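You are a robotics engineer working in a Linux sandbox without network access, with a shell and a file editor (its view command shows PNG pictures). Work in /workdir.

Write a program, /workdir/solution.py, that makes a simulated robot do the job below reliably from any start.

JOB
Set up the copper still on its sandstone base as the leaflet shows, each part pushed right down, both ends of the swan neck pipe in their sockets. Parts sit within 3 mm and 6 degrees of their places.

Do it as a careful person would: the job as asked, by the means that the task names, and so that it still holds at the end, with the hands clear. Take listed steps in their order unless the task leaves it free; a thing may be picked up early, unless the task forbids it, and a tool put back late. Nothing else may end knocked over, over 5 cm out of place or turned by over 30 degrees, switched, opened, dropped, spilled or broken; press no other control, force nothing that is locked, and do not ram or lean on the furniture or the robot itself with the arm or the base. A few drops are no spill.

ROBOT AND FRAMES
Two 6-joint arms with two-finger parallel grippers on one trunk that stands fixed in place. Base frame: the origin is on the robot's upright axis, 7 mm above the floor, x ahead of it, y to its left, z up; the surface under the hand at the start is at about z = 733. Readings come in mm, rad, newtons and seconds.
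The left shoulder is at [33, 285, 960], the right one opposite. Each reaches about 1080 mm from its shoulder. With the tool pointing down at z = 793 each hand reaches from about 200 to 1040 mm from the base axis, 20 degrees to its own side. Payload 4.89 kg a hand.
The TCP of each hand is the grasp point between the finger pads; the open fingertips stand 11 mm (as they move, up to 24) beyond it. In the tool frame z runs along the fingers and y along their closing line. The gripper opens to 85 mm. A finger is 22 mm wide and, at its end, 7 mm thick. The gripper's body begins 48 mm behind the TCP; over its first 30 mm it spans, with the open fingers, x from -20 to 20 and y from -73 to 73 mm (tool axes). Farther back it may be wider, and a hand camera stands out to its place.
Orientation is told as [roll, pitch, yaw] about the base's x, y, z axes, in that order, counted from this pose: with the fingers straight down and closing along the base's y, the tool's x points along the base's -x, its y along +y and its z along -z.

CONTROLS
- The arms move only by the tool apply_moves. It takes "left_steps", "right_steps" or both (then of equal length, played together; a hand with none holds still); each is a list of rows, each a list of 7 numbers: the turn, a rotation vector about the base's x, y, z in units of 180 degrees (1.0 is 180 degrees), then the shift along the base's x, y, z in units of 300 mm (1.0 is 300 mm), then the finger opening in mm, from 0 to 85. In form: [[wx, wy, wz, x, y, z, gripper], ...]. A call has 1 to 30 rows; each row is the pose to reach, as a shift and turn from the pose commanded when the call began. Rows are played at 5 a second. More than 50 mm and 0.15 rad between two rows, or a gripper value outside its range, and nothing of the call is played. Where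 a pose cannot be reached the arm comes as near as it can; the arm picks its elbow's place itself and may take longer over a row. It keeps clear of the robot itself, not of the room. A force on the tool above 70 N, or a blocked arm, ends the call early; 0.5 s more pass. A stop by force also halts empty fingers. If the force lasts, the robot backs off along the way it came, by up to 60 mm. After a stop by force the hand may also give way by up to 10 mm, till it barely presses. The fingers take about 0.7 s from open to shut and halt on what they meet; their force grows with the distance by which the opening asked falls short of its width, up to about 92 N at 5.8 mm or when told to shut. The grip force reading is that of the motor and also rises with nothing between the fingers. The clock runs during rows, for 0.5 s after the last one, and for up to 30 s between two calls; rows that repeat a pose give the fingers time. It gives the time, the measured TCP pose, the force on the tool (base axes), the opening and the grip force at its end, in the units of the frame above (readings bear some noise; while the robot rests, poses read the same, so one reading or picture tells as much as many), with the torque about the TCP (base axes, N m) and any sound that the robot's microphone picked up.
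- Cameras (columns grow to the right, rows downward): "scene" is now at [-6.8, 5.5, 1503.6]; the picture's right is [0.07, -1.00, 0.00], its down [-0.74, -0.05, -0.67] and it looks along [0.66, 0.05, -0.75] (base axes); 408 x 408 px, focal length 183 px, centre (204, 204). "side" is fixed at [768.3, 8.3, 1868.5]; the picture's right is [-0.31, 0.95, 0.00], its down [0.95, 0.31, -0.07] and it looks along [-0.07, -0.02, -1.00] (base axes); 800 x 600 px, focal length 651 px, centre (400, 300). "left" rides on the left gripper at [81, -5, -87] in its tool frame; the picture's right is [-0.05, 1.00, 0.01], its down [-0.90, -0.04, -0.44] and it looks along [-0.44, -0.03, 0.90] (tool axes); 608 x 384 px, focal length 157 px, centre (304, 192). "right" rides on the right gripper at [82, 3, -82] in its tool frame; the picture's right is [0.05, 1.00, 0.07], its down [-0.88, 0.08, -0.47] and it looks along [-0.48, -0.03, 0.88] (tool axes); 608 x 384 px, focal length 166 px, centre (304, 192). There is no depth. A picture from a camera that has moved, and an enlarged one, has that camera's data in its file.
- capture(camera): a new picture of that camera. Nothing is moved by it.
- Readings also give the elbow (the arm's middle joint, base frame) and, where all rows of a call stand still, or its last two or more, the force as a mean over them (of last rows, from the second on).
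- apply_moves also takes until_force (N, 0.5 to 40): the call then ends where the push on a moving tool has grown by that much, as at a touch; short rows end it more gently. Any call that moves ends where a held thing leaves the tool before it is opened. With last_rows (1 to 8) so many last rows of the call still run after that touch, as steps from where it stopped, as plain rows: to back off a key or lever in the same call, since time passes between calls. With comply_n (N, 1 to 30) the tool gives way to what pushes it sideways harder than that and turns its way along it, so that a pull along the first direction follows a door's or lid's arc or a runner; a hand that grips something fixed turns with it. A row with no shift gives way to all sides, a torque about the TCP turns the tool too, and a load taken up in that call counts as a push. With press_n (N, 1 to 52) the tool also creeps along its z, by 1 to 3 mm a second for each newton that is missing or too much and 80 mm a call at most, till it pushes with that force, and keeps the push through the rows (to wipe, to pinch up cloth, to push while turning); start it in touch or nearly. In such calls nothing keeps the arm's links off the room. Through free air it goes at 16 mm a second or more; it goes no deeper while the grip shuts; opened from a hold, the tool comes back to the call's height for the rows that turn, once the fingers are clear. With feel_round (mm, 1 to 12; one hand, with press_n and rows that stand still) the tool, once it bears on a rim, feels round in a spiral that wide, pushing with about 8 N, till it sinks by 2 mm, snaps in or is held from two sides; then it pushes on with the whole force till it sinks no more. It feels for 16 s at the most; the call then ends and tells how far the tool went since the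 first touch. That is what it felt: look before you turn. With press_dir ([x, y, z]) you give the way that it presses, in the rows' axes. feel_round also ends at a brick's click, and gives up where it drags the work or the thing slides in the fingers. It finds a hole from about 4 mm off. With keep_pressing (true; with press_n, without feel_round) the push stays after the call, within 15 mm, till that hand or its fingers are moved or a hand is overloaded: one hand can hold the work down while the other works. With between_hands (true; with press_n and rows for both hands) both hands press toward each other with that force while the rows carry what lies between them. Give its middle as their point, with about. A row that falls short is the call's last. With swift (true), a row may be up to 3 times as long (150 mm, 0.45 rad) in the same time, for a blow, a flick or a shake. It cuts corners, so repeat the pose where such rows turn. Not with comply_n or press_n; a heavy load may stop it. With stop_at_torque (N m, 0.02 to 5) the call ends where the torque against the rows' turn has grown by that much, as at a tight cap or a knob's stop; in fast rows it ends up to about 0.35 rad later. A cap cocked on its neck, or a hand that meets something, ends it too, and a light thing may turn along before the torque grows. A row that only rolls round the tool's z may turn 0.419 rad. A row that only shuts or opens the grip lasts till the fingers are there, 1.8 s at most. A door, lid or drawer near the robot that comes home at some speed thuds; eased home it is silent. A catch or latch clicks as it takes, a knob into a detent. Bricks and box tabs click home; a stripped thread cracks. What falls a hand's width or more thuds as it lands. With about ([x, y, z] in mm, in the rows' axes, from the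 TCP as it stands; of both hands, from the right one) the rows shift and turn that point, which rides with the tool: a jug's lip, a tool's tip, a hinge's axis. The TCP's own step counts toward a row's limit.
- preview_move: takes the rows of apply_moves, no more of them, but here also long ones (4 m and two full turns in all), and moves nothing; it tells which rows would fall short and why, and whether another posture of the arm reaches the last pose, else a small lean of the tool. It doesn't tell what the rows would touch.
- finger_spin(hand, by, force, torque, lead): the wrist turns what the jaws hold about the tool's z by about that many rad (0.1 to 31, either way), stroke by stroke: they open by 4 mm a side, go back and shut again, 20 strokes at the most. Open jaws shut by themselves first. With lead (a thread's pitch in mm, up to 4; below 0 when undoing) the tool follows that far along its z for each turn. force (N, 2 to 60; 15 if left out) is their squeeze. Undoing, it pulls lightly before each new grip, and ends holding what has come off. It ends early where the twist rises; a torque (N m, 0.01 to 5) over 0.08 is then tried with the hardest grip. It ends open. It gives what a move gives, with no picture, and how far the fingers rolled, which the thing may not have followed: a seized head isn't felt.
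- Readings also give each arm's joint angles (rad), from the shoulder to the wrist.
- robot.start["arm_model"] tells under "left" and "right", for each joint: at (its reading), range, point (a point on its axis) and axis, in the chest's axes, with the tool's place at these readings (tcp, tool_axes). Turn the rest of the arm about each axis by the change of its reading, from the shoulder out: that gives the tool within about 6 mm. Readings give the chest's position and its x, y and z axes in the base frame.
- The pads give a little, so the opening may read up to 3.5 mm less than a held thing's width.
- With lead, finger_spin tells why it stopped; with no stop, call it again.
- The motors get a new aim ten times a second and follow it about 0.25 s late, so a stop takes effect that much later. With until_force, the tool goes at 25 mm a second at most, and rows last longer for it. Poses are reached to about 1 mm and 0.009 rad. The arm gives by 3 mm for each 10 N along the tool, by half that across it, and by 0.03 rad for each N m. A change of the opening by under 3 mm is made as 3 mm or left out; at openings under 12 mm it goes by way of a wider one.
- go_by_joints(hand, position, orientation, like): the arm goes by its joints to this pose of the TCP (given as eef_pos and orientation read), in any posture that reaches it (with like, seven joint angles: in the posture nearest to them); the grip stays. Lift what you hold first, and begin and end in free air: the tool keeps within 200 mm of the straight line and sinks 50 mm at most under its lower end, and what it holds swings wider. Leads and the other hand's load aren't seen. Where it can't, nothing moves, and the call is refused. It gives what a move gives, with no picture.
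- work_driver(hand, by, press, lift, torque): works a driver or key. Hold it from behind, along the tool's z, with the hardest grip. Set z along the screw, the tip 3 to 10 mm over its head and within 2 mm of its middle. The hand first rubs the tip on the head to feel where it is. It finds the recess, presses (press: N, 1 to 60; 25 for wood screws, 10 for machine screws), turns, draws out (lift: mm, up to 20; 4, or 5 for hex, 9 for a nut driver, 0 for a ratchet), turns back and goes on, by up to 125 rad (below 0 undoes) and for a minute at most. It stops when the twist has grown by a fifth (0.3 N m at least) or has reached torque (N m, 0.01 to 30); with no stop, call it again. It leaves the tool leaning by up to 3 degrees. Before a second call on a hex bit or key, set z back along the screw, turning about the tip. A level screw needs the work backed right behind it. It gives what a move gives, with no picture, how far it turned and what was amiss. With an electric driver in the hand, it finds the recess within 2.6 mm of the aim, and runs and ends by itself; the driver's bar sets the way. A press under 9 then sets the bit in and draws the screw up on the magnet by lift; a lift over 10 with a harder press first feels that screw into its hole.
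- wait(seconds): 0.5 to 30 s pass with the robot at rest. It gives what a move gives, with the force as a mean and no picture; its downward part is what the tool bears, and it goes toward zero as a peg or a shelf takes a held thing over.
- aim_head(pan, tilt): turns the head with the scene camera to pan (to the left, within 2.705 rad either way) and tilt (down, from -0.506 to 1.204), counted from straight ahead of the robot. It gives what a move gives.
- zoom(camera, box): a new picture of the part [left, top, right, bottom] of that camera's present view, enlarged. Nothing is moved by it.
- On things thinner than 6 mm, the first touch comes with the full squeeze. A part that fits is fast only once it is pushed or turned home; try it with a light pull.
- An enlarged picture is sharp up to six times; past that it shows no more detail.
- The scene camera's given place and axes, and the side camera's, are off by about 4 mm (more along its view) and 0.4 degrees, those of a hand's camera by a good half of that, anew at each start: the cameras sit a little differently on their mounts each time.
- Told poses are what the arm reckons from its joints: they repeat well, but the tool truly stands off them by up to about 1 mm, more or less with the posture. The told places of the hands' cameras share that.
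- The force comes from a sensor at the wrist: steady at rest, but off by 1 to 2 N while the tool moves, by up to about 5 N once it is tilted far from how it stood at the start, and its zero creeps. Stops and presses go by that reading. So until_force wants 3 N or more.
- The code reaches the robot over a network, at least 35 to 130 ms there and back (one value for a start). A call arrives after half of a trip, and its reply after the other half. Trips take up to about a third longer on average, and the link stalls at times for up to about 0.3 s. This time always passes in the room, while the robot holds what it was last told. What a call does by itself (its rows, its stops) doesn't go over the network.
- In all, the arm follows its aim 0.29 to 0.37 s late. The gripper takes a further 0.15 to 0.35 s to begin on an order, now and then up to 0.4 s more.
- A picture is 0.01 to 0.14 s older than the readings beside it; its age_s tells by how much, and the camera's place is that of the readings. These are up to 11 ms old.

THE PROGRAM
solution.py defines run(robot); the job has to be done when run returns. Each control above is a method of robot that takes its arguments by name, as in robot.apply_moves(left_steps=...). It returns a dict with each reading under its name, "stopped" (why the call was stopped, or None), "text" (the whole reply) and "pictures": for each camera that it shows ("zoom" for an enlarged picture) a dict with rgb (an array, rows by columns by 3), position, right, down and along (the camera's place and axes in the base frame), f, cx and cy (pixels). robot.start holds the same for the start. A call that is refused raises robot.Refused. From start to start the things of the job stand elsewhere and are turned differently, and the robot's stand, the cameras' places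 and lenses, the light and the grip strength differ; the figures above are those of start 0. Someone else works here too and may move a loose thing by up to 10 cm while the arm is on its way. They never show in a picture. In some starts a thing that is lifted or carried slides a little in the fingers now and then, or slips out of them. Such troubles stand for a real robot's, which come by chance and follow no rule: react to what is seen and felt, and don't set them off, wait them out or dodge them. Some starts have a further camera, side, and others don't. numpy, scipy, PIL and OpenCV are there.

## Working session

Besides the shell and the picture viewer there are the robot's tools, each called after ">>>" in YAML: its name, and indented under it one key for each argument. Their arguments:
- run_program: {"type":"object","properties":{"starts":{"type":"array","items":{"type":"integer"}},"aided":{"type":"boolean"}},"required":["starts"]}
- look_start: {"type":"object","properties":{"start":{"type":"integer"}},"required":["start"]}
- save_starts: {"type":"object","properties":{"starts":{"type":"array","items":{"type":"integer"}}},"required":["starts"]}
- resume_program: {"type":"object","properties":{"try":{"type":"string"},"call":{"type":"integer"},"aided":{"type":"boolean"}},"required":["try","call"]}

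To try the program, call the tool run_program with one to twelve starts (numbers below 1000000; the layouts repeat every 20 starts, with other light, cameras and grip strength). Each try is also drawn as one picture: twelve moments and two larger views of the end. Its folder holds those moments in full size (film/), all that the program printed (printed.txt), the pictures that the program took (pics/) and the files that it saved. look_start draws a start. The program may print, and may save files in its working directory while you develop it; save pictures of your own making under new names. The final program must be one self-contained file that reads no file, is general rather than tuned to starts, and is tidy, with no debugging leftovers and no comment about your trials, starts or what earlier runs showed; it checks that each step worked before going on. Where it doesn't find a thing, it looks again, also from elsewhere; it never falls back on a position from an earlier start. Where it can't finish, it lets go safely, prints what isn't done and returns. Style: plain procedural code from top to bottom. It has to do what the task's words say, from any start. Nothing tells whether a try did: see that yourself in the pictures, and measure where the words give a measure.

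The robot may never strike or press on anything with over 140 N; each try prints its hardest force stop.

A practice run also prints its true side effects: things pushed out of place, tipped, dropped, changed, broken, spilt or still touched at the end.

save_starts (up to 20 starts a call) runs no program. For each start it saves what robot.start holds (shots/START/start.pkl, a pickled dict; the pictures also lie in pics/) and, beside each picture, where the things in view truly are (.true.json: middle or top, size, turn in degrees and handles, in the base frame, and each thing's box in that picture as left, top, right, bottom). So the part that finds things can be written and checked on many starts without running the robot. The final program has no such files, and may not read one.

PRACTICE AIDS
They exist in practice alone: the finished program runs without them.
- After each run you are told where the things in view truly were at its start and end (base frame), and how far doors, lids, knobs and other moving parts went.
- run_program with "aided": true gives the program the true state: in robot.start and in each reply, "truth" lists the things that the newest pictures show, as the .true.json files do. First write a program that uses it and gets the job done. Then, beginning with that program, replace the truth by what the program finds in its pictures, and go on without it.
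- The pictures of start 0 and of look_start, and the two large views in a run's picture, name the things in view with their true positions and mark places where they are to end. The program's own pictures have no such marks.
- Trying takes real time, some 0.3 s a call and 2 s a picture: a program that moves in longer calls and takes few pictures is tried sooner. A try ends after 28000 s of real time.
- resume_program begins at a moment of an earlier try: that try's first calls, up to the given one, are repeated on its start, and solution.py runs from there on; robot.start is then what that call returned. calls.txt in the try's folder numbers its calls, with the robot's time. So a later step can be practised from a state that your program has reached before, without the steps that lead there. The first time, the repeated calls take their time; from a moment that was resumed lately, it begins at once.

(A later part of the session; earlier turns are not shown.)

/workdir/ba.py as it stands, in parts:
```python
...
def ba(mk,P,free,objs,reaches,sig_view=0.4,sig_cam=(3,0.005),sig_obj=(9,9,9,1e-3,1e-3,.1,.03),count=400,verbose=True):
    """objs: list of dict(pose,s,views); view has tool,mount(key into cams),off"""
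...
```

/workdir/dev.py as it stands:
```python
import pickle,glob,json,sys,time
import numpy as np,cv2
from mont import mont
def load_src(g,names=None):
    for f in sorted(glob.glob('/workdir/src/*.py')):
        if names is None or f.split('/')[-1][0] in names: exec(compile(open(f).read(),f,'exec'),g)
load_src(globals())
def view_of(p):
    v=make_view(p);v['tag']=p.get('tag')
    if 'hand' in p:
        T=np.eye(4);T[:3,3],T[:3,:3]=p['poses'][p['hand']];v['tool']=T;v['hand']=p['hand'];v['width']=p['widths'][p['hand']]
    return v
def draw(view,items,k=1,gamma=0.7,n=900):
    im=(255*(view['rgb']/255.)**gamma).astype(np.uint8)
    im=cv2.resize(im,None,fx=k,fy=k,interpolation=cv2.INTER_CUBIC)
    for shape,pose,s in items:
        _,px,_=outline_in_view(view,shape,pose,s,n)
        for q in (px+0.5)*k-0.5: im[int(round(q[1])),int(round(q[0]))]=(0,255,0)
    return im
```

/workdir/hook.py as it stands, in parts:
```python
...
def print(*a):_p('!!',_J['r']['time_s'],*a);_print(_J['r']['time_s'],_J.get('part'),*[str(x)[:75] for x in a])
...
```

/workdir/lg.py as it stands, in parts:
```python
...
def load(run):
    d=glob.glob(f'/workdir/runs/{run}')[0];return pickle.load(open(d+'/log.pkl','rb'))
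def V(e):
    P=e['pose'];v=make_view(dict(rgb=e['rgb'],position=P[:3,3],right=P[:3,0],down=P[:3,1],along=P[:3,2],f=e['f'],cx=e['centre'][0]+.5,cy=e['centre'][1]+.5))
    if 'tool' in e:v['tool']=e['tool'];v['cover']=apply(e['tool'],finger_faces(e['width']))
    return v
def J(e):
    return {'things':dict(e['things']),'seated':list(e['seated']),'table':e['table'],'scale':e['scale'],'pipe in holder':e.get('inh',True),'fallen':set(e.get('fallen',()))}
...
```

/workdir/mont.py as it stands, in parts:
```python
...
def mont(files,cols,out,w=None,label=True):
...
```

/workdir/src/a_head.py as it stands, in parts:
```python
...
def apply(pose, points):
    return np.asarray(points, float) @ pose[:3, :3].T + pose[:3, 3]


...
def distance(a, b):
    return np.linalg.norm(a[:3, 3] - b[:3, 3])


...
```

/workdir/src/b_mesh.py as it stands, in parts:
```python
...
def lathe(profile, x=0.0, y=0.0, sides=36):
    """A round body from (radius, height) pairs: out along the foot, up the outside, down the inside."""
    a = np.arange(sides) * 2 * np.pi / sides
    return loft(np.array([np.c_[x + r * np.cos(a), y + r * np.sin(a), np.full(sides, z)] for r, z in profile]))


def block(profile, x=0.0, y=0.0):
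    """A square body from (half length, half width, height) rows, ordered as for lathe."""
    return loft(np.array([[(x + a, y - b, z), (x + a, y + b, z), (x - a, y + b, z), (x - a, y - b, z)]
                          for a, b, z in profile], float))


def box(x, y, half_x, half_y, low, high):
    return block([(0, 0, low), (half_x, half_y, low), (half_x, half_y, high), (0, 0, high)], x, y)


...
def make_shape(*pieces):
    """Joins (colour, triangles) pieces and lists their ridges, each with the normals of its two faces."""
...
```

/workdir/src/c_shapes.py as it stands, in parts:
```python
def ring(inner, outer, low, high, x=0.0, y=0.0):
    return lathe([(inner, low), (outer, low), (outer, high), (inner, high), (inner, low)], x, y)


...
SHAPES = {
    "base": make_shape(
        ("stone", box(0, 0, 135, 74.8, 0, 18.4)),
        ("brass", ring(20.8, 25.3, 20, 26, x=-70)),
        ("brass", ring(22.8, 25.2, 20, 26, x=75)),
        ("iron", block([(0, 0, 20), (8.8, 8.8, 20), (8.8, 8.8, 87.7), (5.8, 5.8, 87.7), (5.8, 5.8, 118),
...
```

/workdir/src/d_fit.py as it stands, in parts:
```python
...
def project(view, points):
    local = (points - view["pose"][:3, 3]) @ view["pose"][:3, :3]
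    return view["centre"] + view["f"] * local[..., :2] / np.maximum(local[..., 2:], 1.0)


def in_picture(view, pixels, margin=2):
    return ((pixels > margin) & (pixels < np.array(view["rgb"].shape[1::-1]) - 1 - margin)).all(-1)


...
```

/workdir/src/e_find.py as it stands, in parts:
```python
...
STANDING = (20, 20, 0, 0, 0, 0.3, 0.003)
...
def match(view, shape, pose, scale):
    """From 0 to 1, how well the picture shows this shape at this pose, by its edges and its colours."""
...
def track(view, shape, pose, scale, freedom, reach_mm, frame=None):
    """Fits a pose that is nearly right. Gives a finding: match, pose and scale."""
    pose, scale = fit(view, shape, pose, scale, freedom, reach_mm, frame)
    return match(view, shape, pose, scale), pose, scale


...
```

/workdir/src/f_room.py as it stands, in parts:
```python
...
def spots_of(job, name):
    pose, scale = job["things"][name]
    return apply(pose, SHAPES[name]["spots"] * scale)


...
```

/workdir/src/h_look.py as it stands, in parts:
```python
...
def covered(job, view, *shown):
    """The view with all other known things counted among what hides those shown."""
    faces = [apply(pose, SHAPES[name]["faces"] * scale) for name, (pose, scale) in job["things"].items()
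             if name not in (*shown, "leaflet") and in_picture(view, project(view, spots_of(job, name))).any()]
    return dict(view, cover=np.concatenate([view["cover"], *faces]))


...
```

View /tmp/a.png

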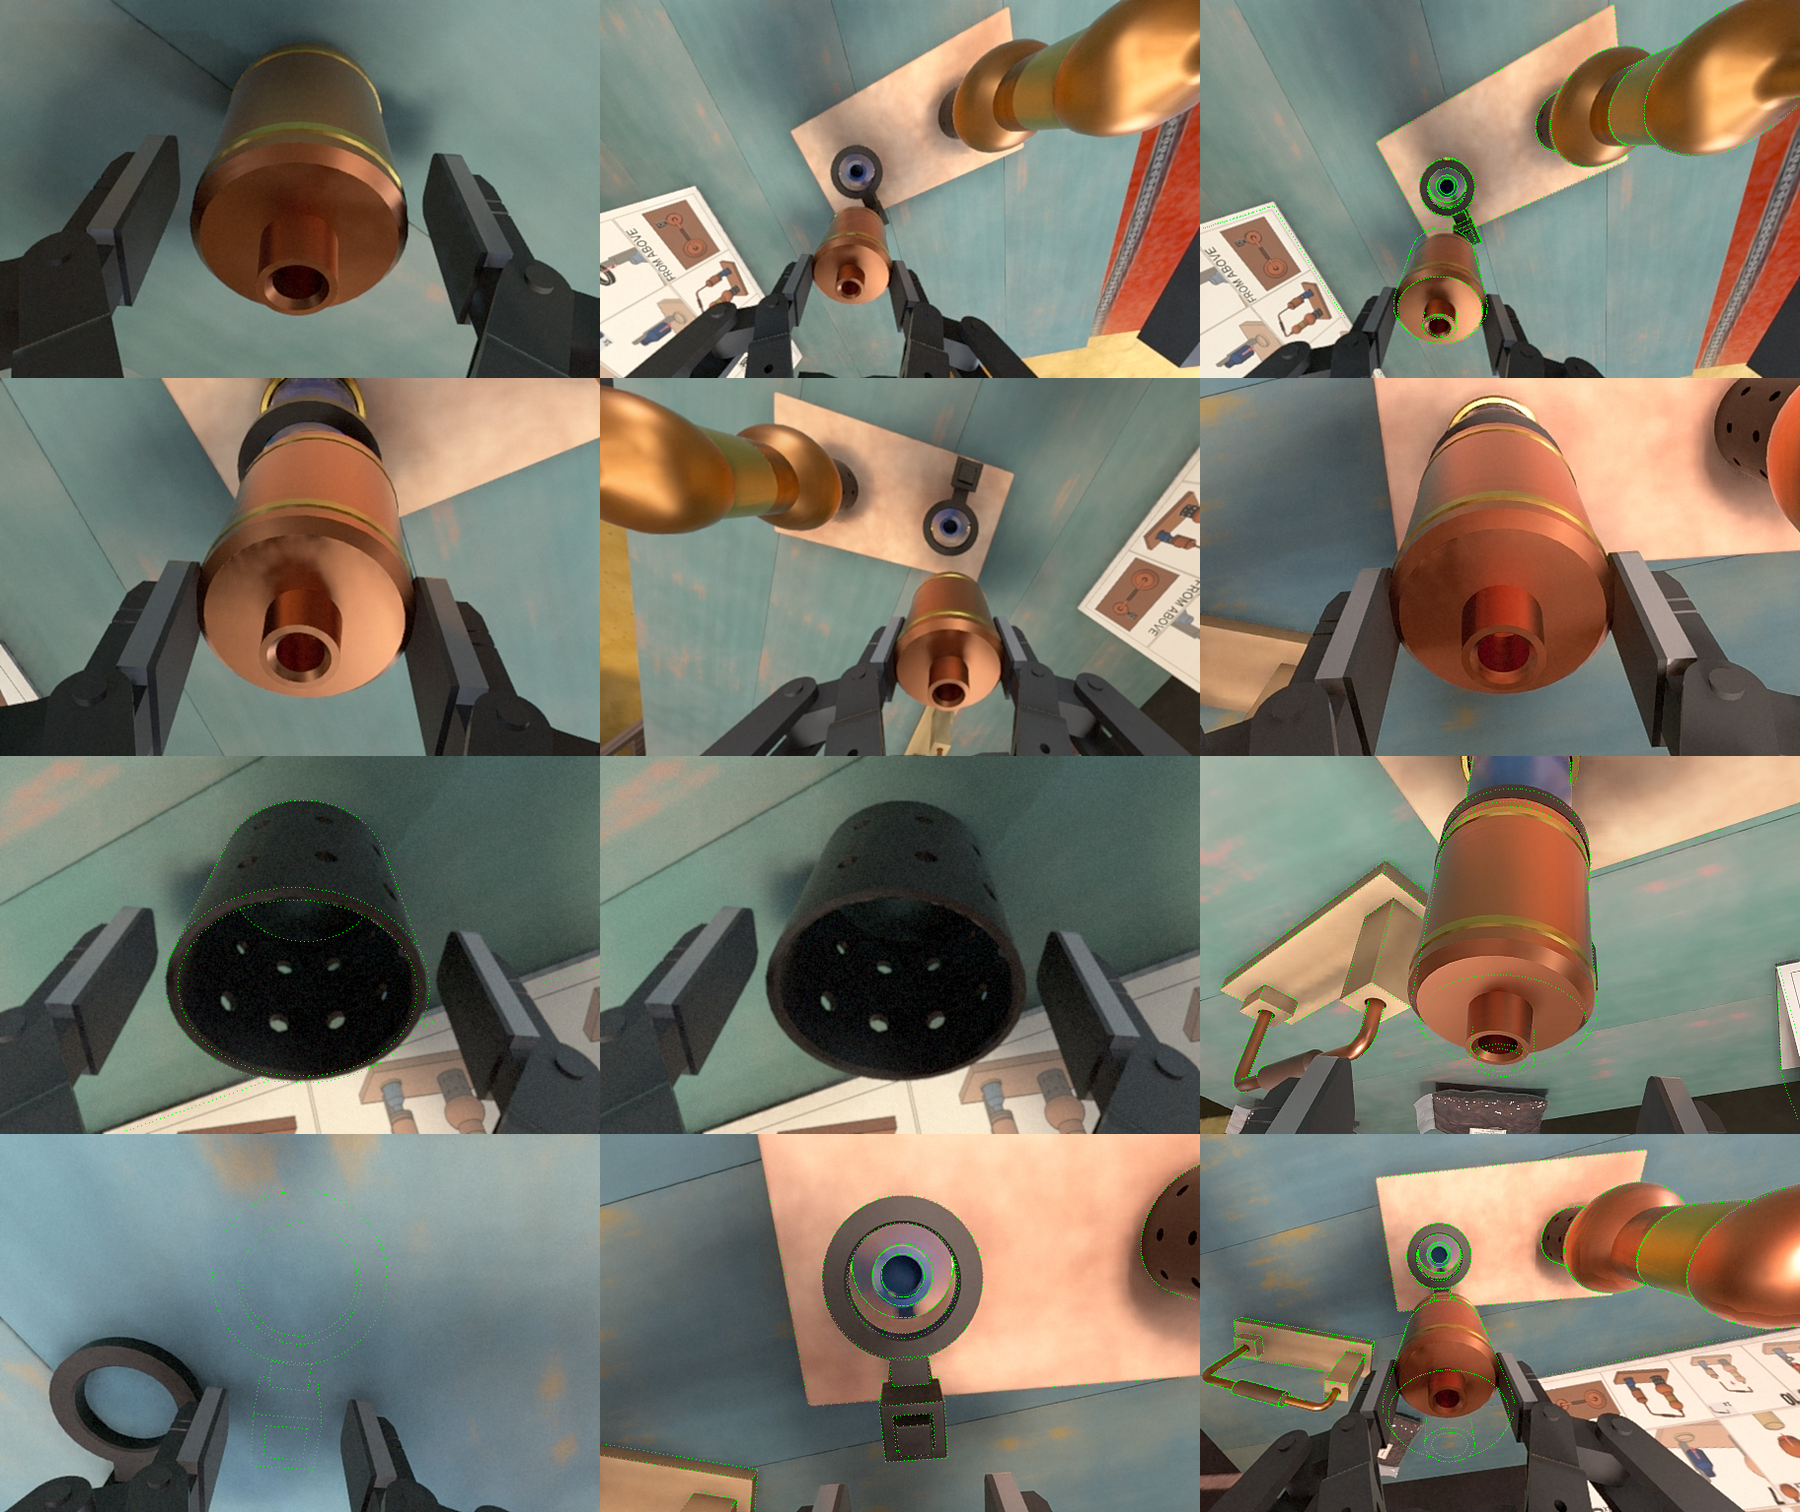

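```bash
cd /workdir && cat ba.py; cat mont.py; python3 lg.py 2 900 010_start106:49n,50n 010_start123:52,55
```

```text
from dev import *
_n=nudge
def nudge(P,d):return _n(P,d[:3],d[3:6])
def param_jac(mk,P,free):
    S=mk(P);D=[]
    for k in free:
        Q=dict(P);Q[k]+=0.01;E=mk(Q)['ends']
        assert E.shape==S['ends'].shape,k
        D.append((E-S['ends'])/0.01)
    return S,np.array(D).reshape(len(free),*S['ends'].shape)
def on_edges(S,X):
    A=S['ends'][:,0];R=S['ends'][:,1]-A
    t=np.clip((X@R.T-(A*R).sum(1))/(R*R).sum(1),0,1)
    d=(X*X).sum(1)[:,None]-2*X@A.T+(A*A).sum(1)-2*t*(X@R.T-(A*R).sum(1))+t*t*(R*R).sum(1)
    i=d.argmin(1);return i,t[np.arange(len(X)),i]
def ba(mk,P,free,objs,reaches,sig_view=0.4,sig_cam=(3,0.005),sig_obj=(9,9,9,1e-3,1e-3,.1,.03),count=400,verbose=True):
    """objs: list of dict(pose,s,views); view has tool,mount(key into cams),off"""
    cams={}
    for o in objs:
        for v in o['views']:
            cams.setdefault(v['key'],dict(M=np.linalg.inv(v['tool'])@v['pose'],acc=np.zeros(6)));v.setdefault('off',np.zeros(6))
        o['acc']=np.zeros(7)
    n=len(free);sig=[3.]*n
    for o in objs:o['i']=n;n+=7;sig+=list(o.get('sig',sig_obj))
    for c in cams.values():c['i']=n;n+=6;sig+=[sig_cam[0]]*3+[sig_cam[1]]*3
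    for o in objs:
        for v in o['views']:v['i']=n;n+=6;sig+=[sig_view]*3+[sig_view/500]*3
    sig=np.array(sig);acc=np.zeros(n)
    for reach in reaches:
        S,D=param_jac(mk,P,free)
        H=np.diag(1/sig**2);b=-acc/sig**2;rs=[]
        for o in objs:
            for v in o['views']:
                c=cams[v['key']];v['pose']=nudge(v['tool'],v['off'])@c['M']
                X,G,r,w=edge_equations(v,S,o['pose'],o['s'],reach,count)
                if not len(X):continue
                Xl=apply(np.linalg.inv(o['pose']),X);Gl=G@o['pose'][:3,:3]
                i,t=on_edges(S,Xl/o['s'])
                Jp=np.einsum('pnk,nk->np',D[:,i,0]*(1-t)[:,None]+D[:,i,1]*t[:,None],Gl)*o['s']
                Xc=apply(np.linalg.inv(v['pose']),X);Gc=G@v['pose'][:3,:3]
                Xt=apply(np.linalg.inv(v['tool']),X);Gt=G@v['tool'][:3,:3]
                J=np.c_[Jp,Gl,np.cross(Xl,Gl),(Xl*Gl).sum(1),-Gc,-np.cross(Xc,Gc),-Gt,-np.cross(Xt,Gt)]
                idx=np.r_[0:len(free),o['i']:o['i']+7,c['i']:c['i']+6,v['i']:v['i']+6]
                ww=w/2
                H[np.ix_(idx,idx)]+=J.T@(J*ww[:,None]);b[idx]+=J.T@(ww*r);rs.append(np.sqrt((w*r*r).sum()/w.sum()));v['q']=w.mean()
        d=np.linalg.solve(H,b);acc+=d
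        for k,x in zip(free,d):P[k]+=x
        for o in objs:
            o['pose']=nudge(o['pose'],d[o['i']:]);o['s']*=1+d[o['i']+6]
            for v in o['views']:v['off']=v['off']+d[v['i']:v['i']+6]
        for c in cams.values():c['M']=nudge(c['M'],d[c['i']:]);c['acc']=acc[c['i']:c['i']+6]
    for o in objs:
        for v in o['views']:v['pose']=nudge(v['tool'],v['off'])@cams[v['key']]['M']
    if verbose:print('rms',np.mean(rs).round(3),{k:round(float(P[k]),2) for k in free})
    return cams
import sys
from PIL import Image, ImageDraw
def mont(files,cols,out,w=None,label=True):
    ims=[Image.open(f).convert('RGB') if isinstance(f,str) else Image.fromarray(f) for f in files]
    if w: ims=[i.resize((w,int(i.height*w/i.width)),Image.LANCZOS) for i in ims]
    W=max(i.width for i in ims);H=max(i.height for i in ims)
    M=Image.new('RGB',(W*cols,H*((len(ims)+cols-1)//cols)))
    for k,i in enumerate(ims):
        if label and isinstance(files[k],str): ImageDraw.Draw(i).text((2,2),'/'.join(files[k].split('/')[-3:]).replace('/pics',''),fill=(255,255,0))
        M.paste(i,((k%cols)*W,(k//cols)*H))
    M.save(out)
if __name__=='__main__':
    mont(sys.argv[3:],int(sys.argv[1]),'/tmp/a.png',int(sys.argv[2]))
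```

View /tmp/a.png

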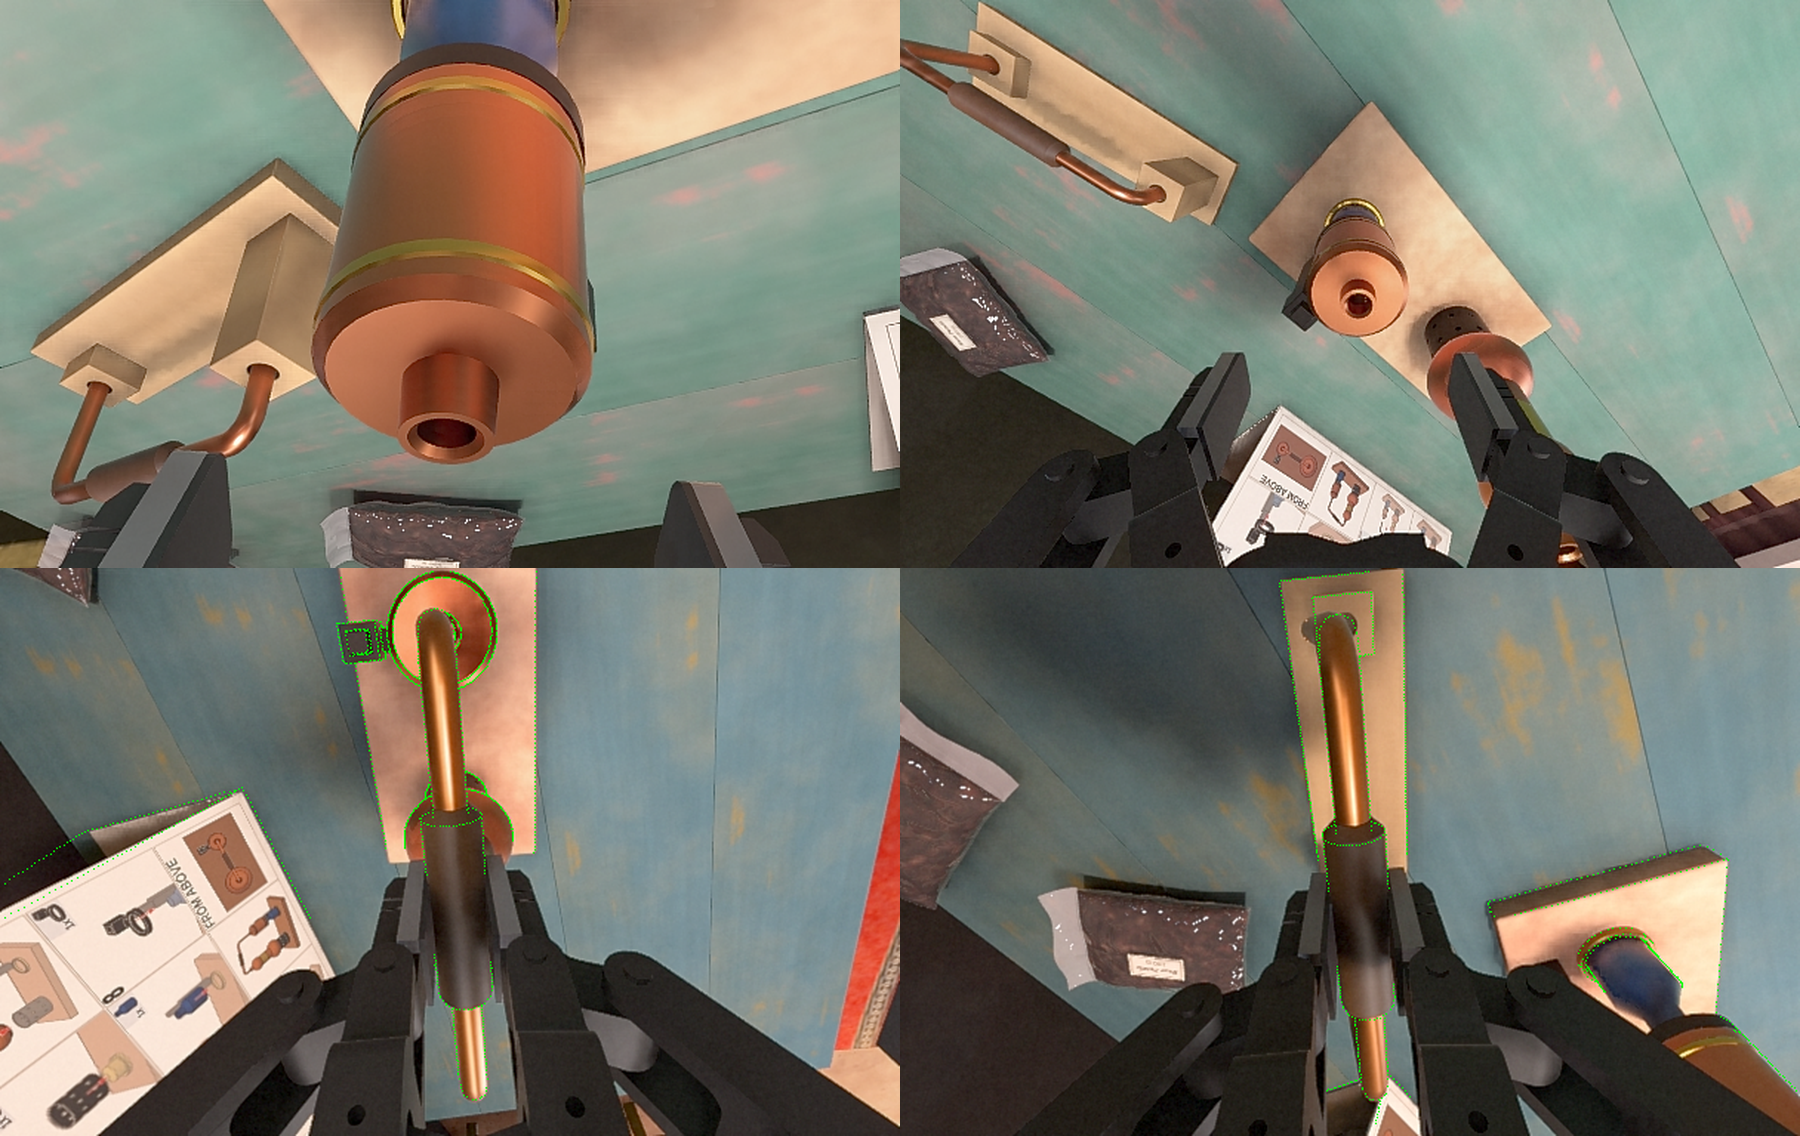

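```bash
cd /workdir && cat > m_parts.py <<'E'
import ba as B
from lg import *
import lg
RUNS=sorted(d.split('/')[-1] for d in glob.glob('/workdir/runs/0[01]*') if d.split('/')[-1][:3] in('009','010') and glob.glob(d+'/log.pkl'))
def objs_of(name,sig=(9,9,.2,1e-3,1e-3,.1,.002),pose_name=None):
    out=[]
    for r in RUNS:
        L=load(r)
        for i,e in enumerate(L):
            if e['tag']=='take' and e['part']==name and name not in e.get('fallen',()) and i+1<len(L):
                pose,s=e['things'][name];s=e['scale']
                vs=[]
                for k in [i,i-1]+list(range(i-2,8,-1)):
                    f=L[k]
                    if f.get('hand')!=e['hand'] or len(vs)>=4:continue
                    j=J(f);j['things'][name]=(pose,s)
                    if f['holds']:j['things'][f['holds']]=(f['tool']@f['load'],s)
                    v=V(f)
                    if in_picture(v,project(v,spots_of(j,name))).mean()<0.9:continue
                    v=covered(j,v,name);v['key']=r+e['hand'];v['id']=f'{r}:{k}'
                    m,p,_=track(v,SHAPES[name],pose,s,STANDING,2)
                    if m>0.4 and distance(p,pose)<1.5:vs.append(v)
                    elif k==i:break
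                if len(vs)>=2:out.append(dict(pose=pose,s=s,views=vs,sig=sig))
                break
    return out
def sheet(objs,S,n=6,k=2,w=800):
    ims=[]
    for o in objs:
        for v in o['views'][:2]:
            px=project(v,apply(o['pose'],S['spots']*o['s']));lo=np.maximum(px.min(0)-10,0).astype(int);hi=(px.max(0)+10).astype(int)
            kk=int(np.ceil(500/(hi-lo).max()));im=draw(v,[(S,o['pose'],o['s'])],kk,0.6,500)[lo[1]*kk:hi[1]*kk,lo[0]*kk:hi[0]*kk]
            f=w/max(im.shape[:2]);ims.append(cv2.resize(im,None,fx=f,fy=f,interpolation=cv2.INTER_AREA))
    return ims[:n]
M={
'burner':(lambda P:make_shape(("brass", lathe([(0, P['z0']), (P['r'], P['z0']), (P['r'], P['z1']), (P['r2'], P['z2']), (P['r3'], P['z3']), (P['r4'], P['z3']), (P['r4'], P['z4']), (0, P['z4'])]))),dict(z0=.5,r=19,z1=22,r2=7,z2=27,r3=6,z3=33,r4=3,z4=40)),
'stove':(lambda P:make_shape(("iron", ring(P['ri'],P['r'],P['z0'],P['z1']))),dict(ri=27.2,r=30,z0=.2,z1=55.8)),
'column':(lambda P:make_shape(("brass", lathe([(0, 0), (20.6, 0), (20.6, P['z0']), (P['r'], P['z0']), (P['r'], P['z1']), (P['ri'], P['z1']), (21.5, 12),(18, 3), (0, 3)]))),dict(z0=9,r=24.5,z1=39.7,ri=22)),
'dome':(lambda P:make_shape(("copper", lathe([(0, 0), (20.6, 0), (20.6, 9), (P['a'], 9), (P['b'], 14), (P['c'], 20), (P['d'], 28), (P['e'], 35),(P['f'], 41), (P['r']+.3, 46), (P['r'], P['z']), (P['ri'], P['z']), (5.3, 46), (0, 46)]))),dict(a=25.5,b=28,c=29,d=28.3,e=23.2,f=16,r=8.5,ri=6.4,z=58)),
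'flask':(lambda P:make_shape(("blue", lathe([(0, P['z0']), (P['r'], P['z0']), (P['r'], P['z1']), (P['rn'], 48), (P['rn'], P['z']), (P['ri'], P['z']), (P['ri'], 4), (0, 4)]))),dict(z0=.5,r=21,z1=36,rn=11,z=60,ri=7.8)),
'cooler':(lambda P:make_shape(("copper", lathe([(0, 0), (18, 0), (18, P['z0']), (P['r'], P['z0']), (P['r'], P['z1']), (P['r2'], P['z2']), (P['rn'], P['z2']), (P['rn'], P['z']),(P['ri'], P['z']), (5.3, 75), (0, 75)])),
    ("brass",ring(25,P['rb'],P['b0'],P['b1'])),("brass",ring(25,P['rb'],P['b2'],P['b3']))),dict(z0=10,r=26,z1=72.5,r2=23,z2=76,rn=8.5,z=86.8,ri=6.1,rb=26.5,b0=17,b1=20,b2=64,b3=67)),
'bracket':(lambda P:make_shape(("iron", ring(P['ri'], P['r'], 0, P['h'], x=-P['x'])),("iron", block([(P['i'], P['i'], 0), (P['o'], P['o'], 0), (P['o'], P['o'], P['z']), (P['i'], P['i'], P['z']), (P['i'], P['i'], 0)])),("iron", box(-16.5, 0, 7.5, P['w'], 0, P['h2']))),dict(ri=19,r=27,h=7,x=48,i=6.8,o=11,z=24,w=7,h2=6.9)),
}
if __name__=='__main__':
    ims=[]
    for name in sys.argv[1:]:
        mk,P=M[name];objs=objs_of(name);print(name,[len(o['views']) for o in objs])
        B.ba(mk,P,list(P),objs,[1.5,1,.8,.6,.5,.4,.4,.3],sig_view=0.3,sig_cam=(0.3,0.001))
        print([round(match(v,mk(P),o['pose'],o['s']),2) for o in objs for v in o['views'][:2]])
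        ims+=sheet(objs[-3:],mk(P),3,w=600)
    mont(ims,3,'/tmp/a.png')
E
python3 m_parts.py cooler bracket burner
```

```text
cooler [3, 4, 2, 2, 2]
rms 0.218 {'z0': 10.52, 'r': 26.02, 'z1': 71.87, 'r2': 23.08, 'z2': 74.98, 'rn': 8.57, 'z': 87.02, 'ri': 6.69, 'rb': 26.72, 'b0': 17.0, 'b1': 20.0, 'b2': 64.56, 'b3': 67.37}
[0.89, 0.85, 0.91, 0.86, 0.85, 0.87, 0.77, 0.82, 0.92, 0.89]
bracket [3, 4, 4, 2]
rms 0.208 {'ri': 18.77, 'r': 27.14, 'h': 7.24, 'x': 48.16, 'i': 6.44, 'o': 10.83, 'z': 23.31, 'w': 7.02, 'h2': 7.12}
[0.83, 0.84, 0.88, 0.9, 0.7, 0.81, 0.84, 0.87]
burner [2, 2, 2, 2, 2, 2, 2, 2]
rms 0.113 {'z0': 1.44, 'r': 18.91, 'z1': 22.41, 'r2': 6.84, 'z2': 26.98, 'r3': 5.99, 'z3': 33.46, 'r4': 2.95, 'z4': 40.47}
[0.89, 0.96, 0.84, 0.96, 0.89, 0.95, 0.93, 0.98, 0.88, 0.98, 0.81, 0.96, 0.9, 0.97, 0.86, 0.89]
```

View /tmp/a.png

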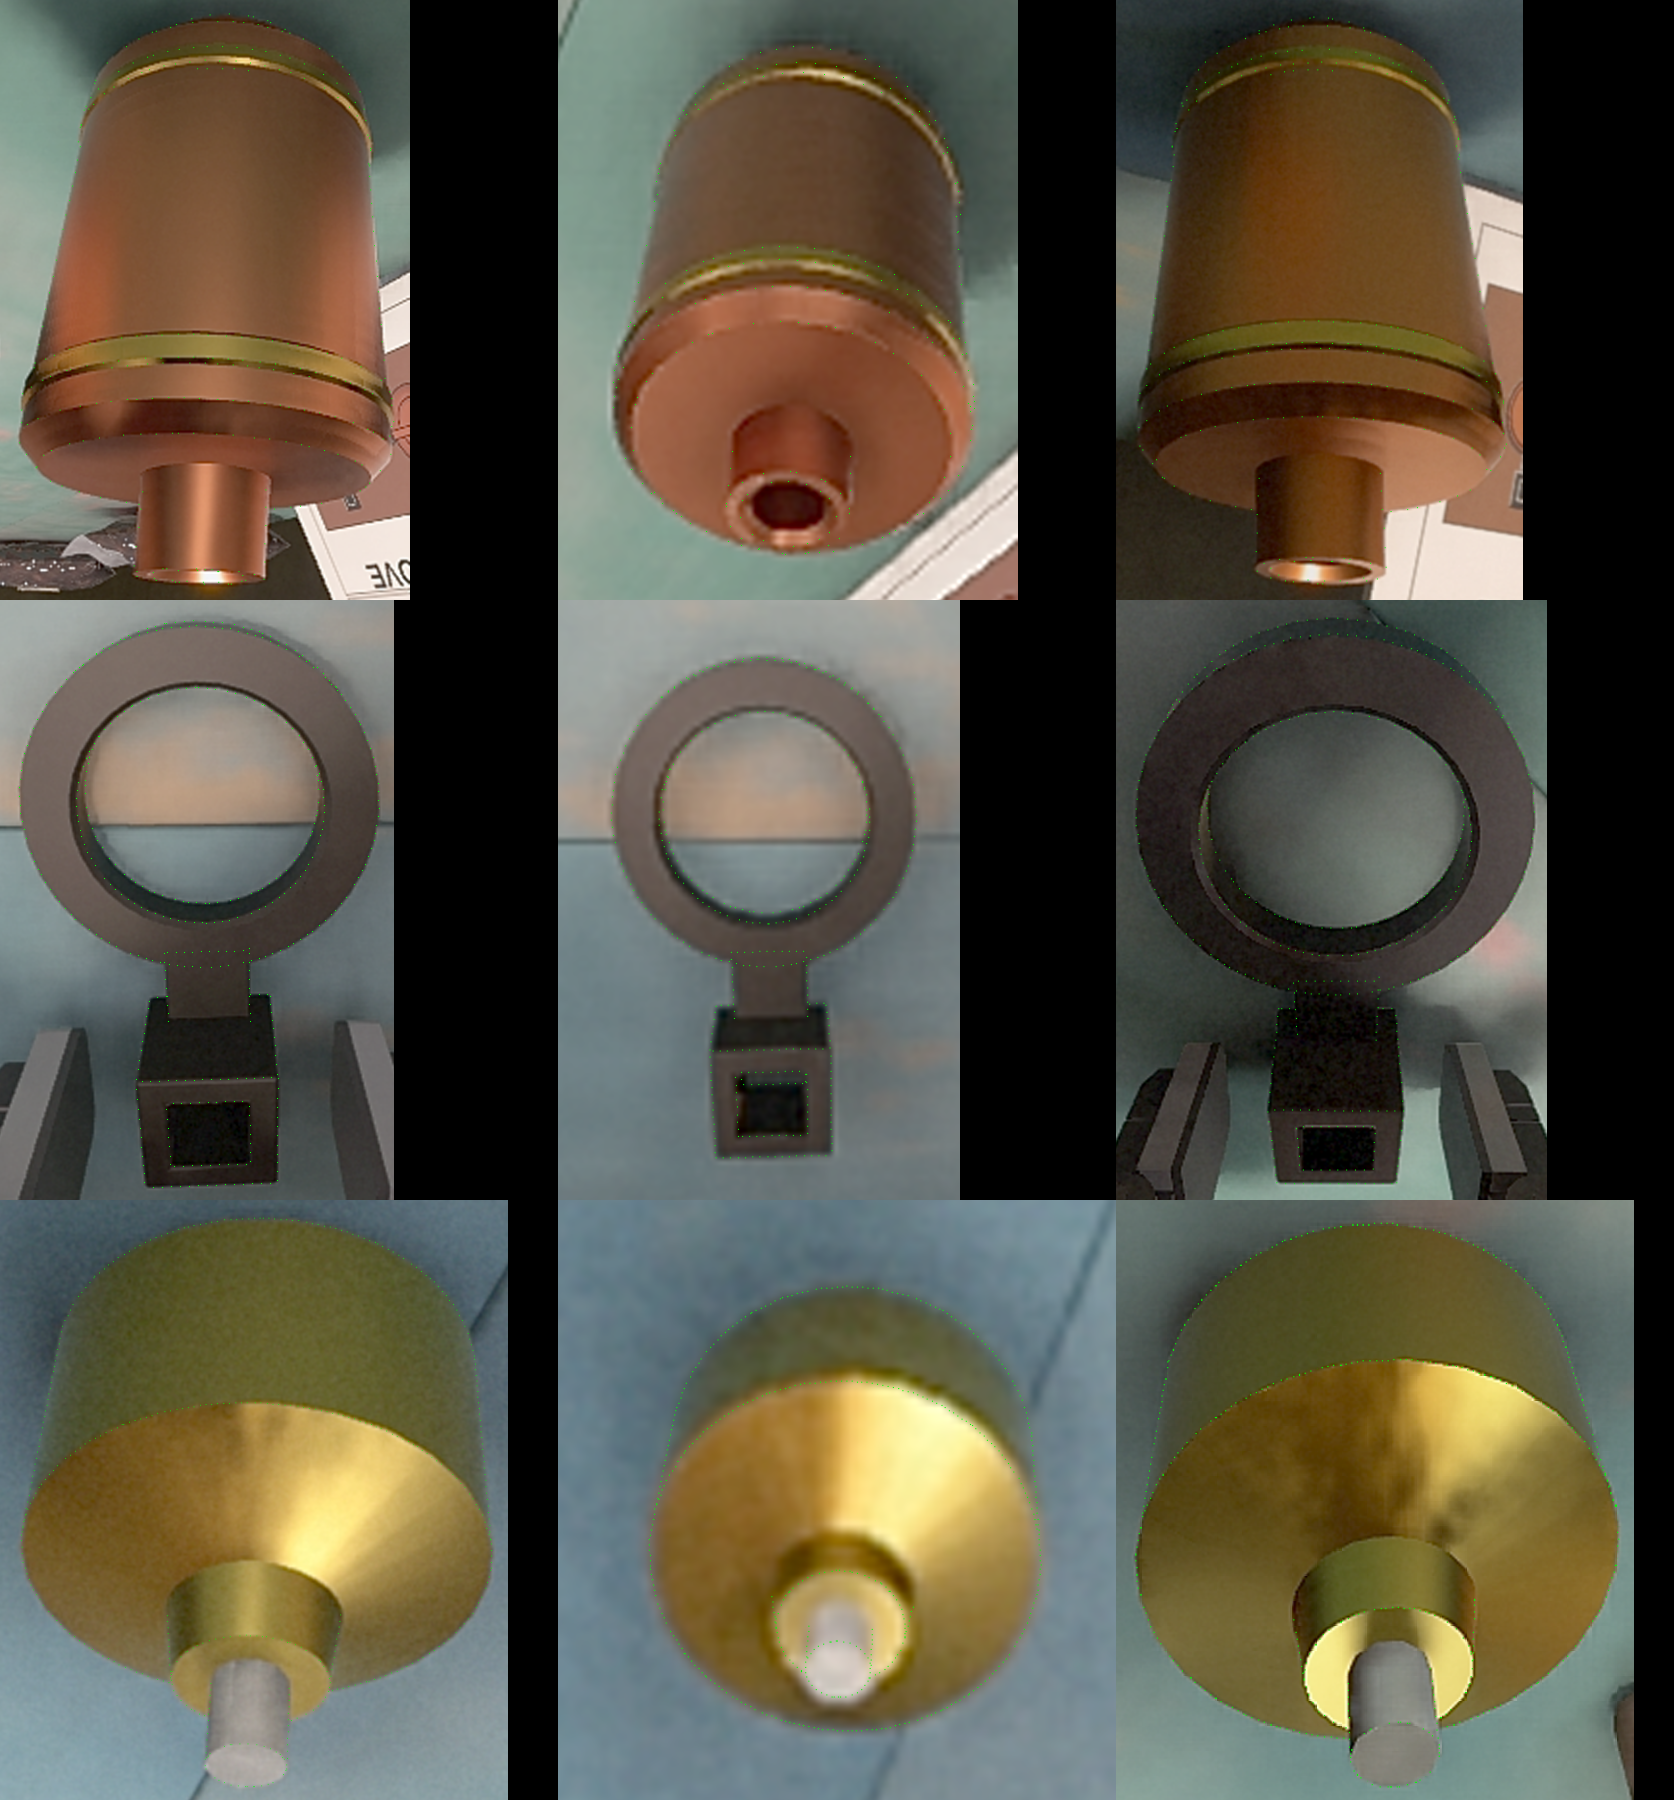

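```bash
cd /workdir && sed -i 's/interpolation=cv2.INTER_AREA/interpolation=cv2.INTER_NEAREST/; s/kk=int(np.ceil(500/kk=int(np.ceil(300/' m_parts.py && python3 m_parts.py dome column flask stove
```

```text
dome [3, 2, 2, 3, 3, 2, 3, 4]
rms 0.225 {'a': 25.55, 'b': 27.87, 'c': 29.06, 'd': 28.6, 'e': 24.56, 'f': 16.17, 'r': 8.47, 'ri': 6.67, 'z': 58.08}
[0.91, 0.97, 0.83, 0.84, 0.91, 0.97, 0.93, 0.98, 0.95, 0.96, 0.86, 0.85, 0.91, 0.94, 0.9, 0.87]
column [4, 2, 2, 4, 3, 2, 2, 4]
rms 0.217 {'z0': 8.58, 'r': 24.61, 'z1': 39.83, 'ri': 22.45}
[0.8, 0.97, 0.92, 0.99, 0.92, 0.97, 0.81, 0.98, 0.79, 0.8, 0.88, 0.95, 0.92, 0.96, 0.82, 0.78]
flask [4, 4, 3, 2, 2]
rms 0.183 {'z0': 1.15, 'r': 20.9, 'z1': 36.53, 'rn': 10.97, 'z': 60.36, 'ri': 7.83}
[0.96, 0.85, 0.89, 0.93, 0.89, 0.82, 0.79, 0.84, 0.87, 0.77]
stove [2, 3, 3, 3, 2, 2, 4, 3, 2, 2]
rms 0.195 {'ri': 27.76, 'r': 29.59, 'z0': 0.39, 'z1': 56.51}
[0.73, 0.9, 0.8, 0.9, 0.74, 0.89, 0.58, 0.75, 0.71, 0.95, 0.72, 0.86, 0.73, 0.89, 0.52, 0.75, 0.45, 0.71, 0.81, 0.9]
```

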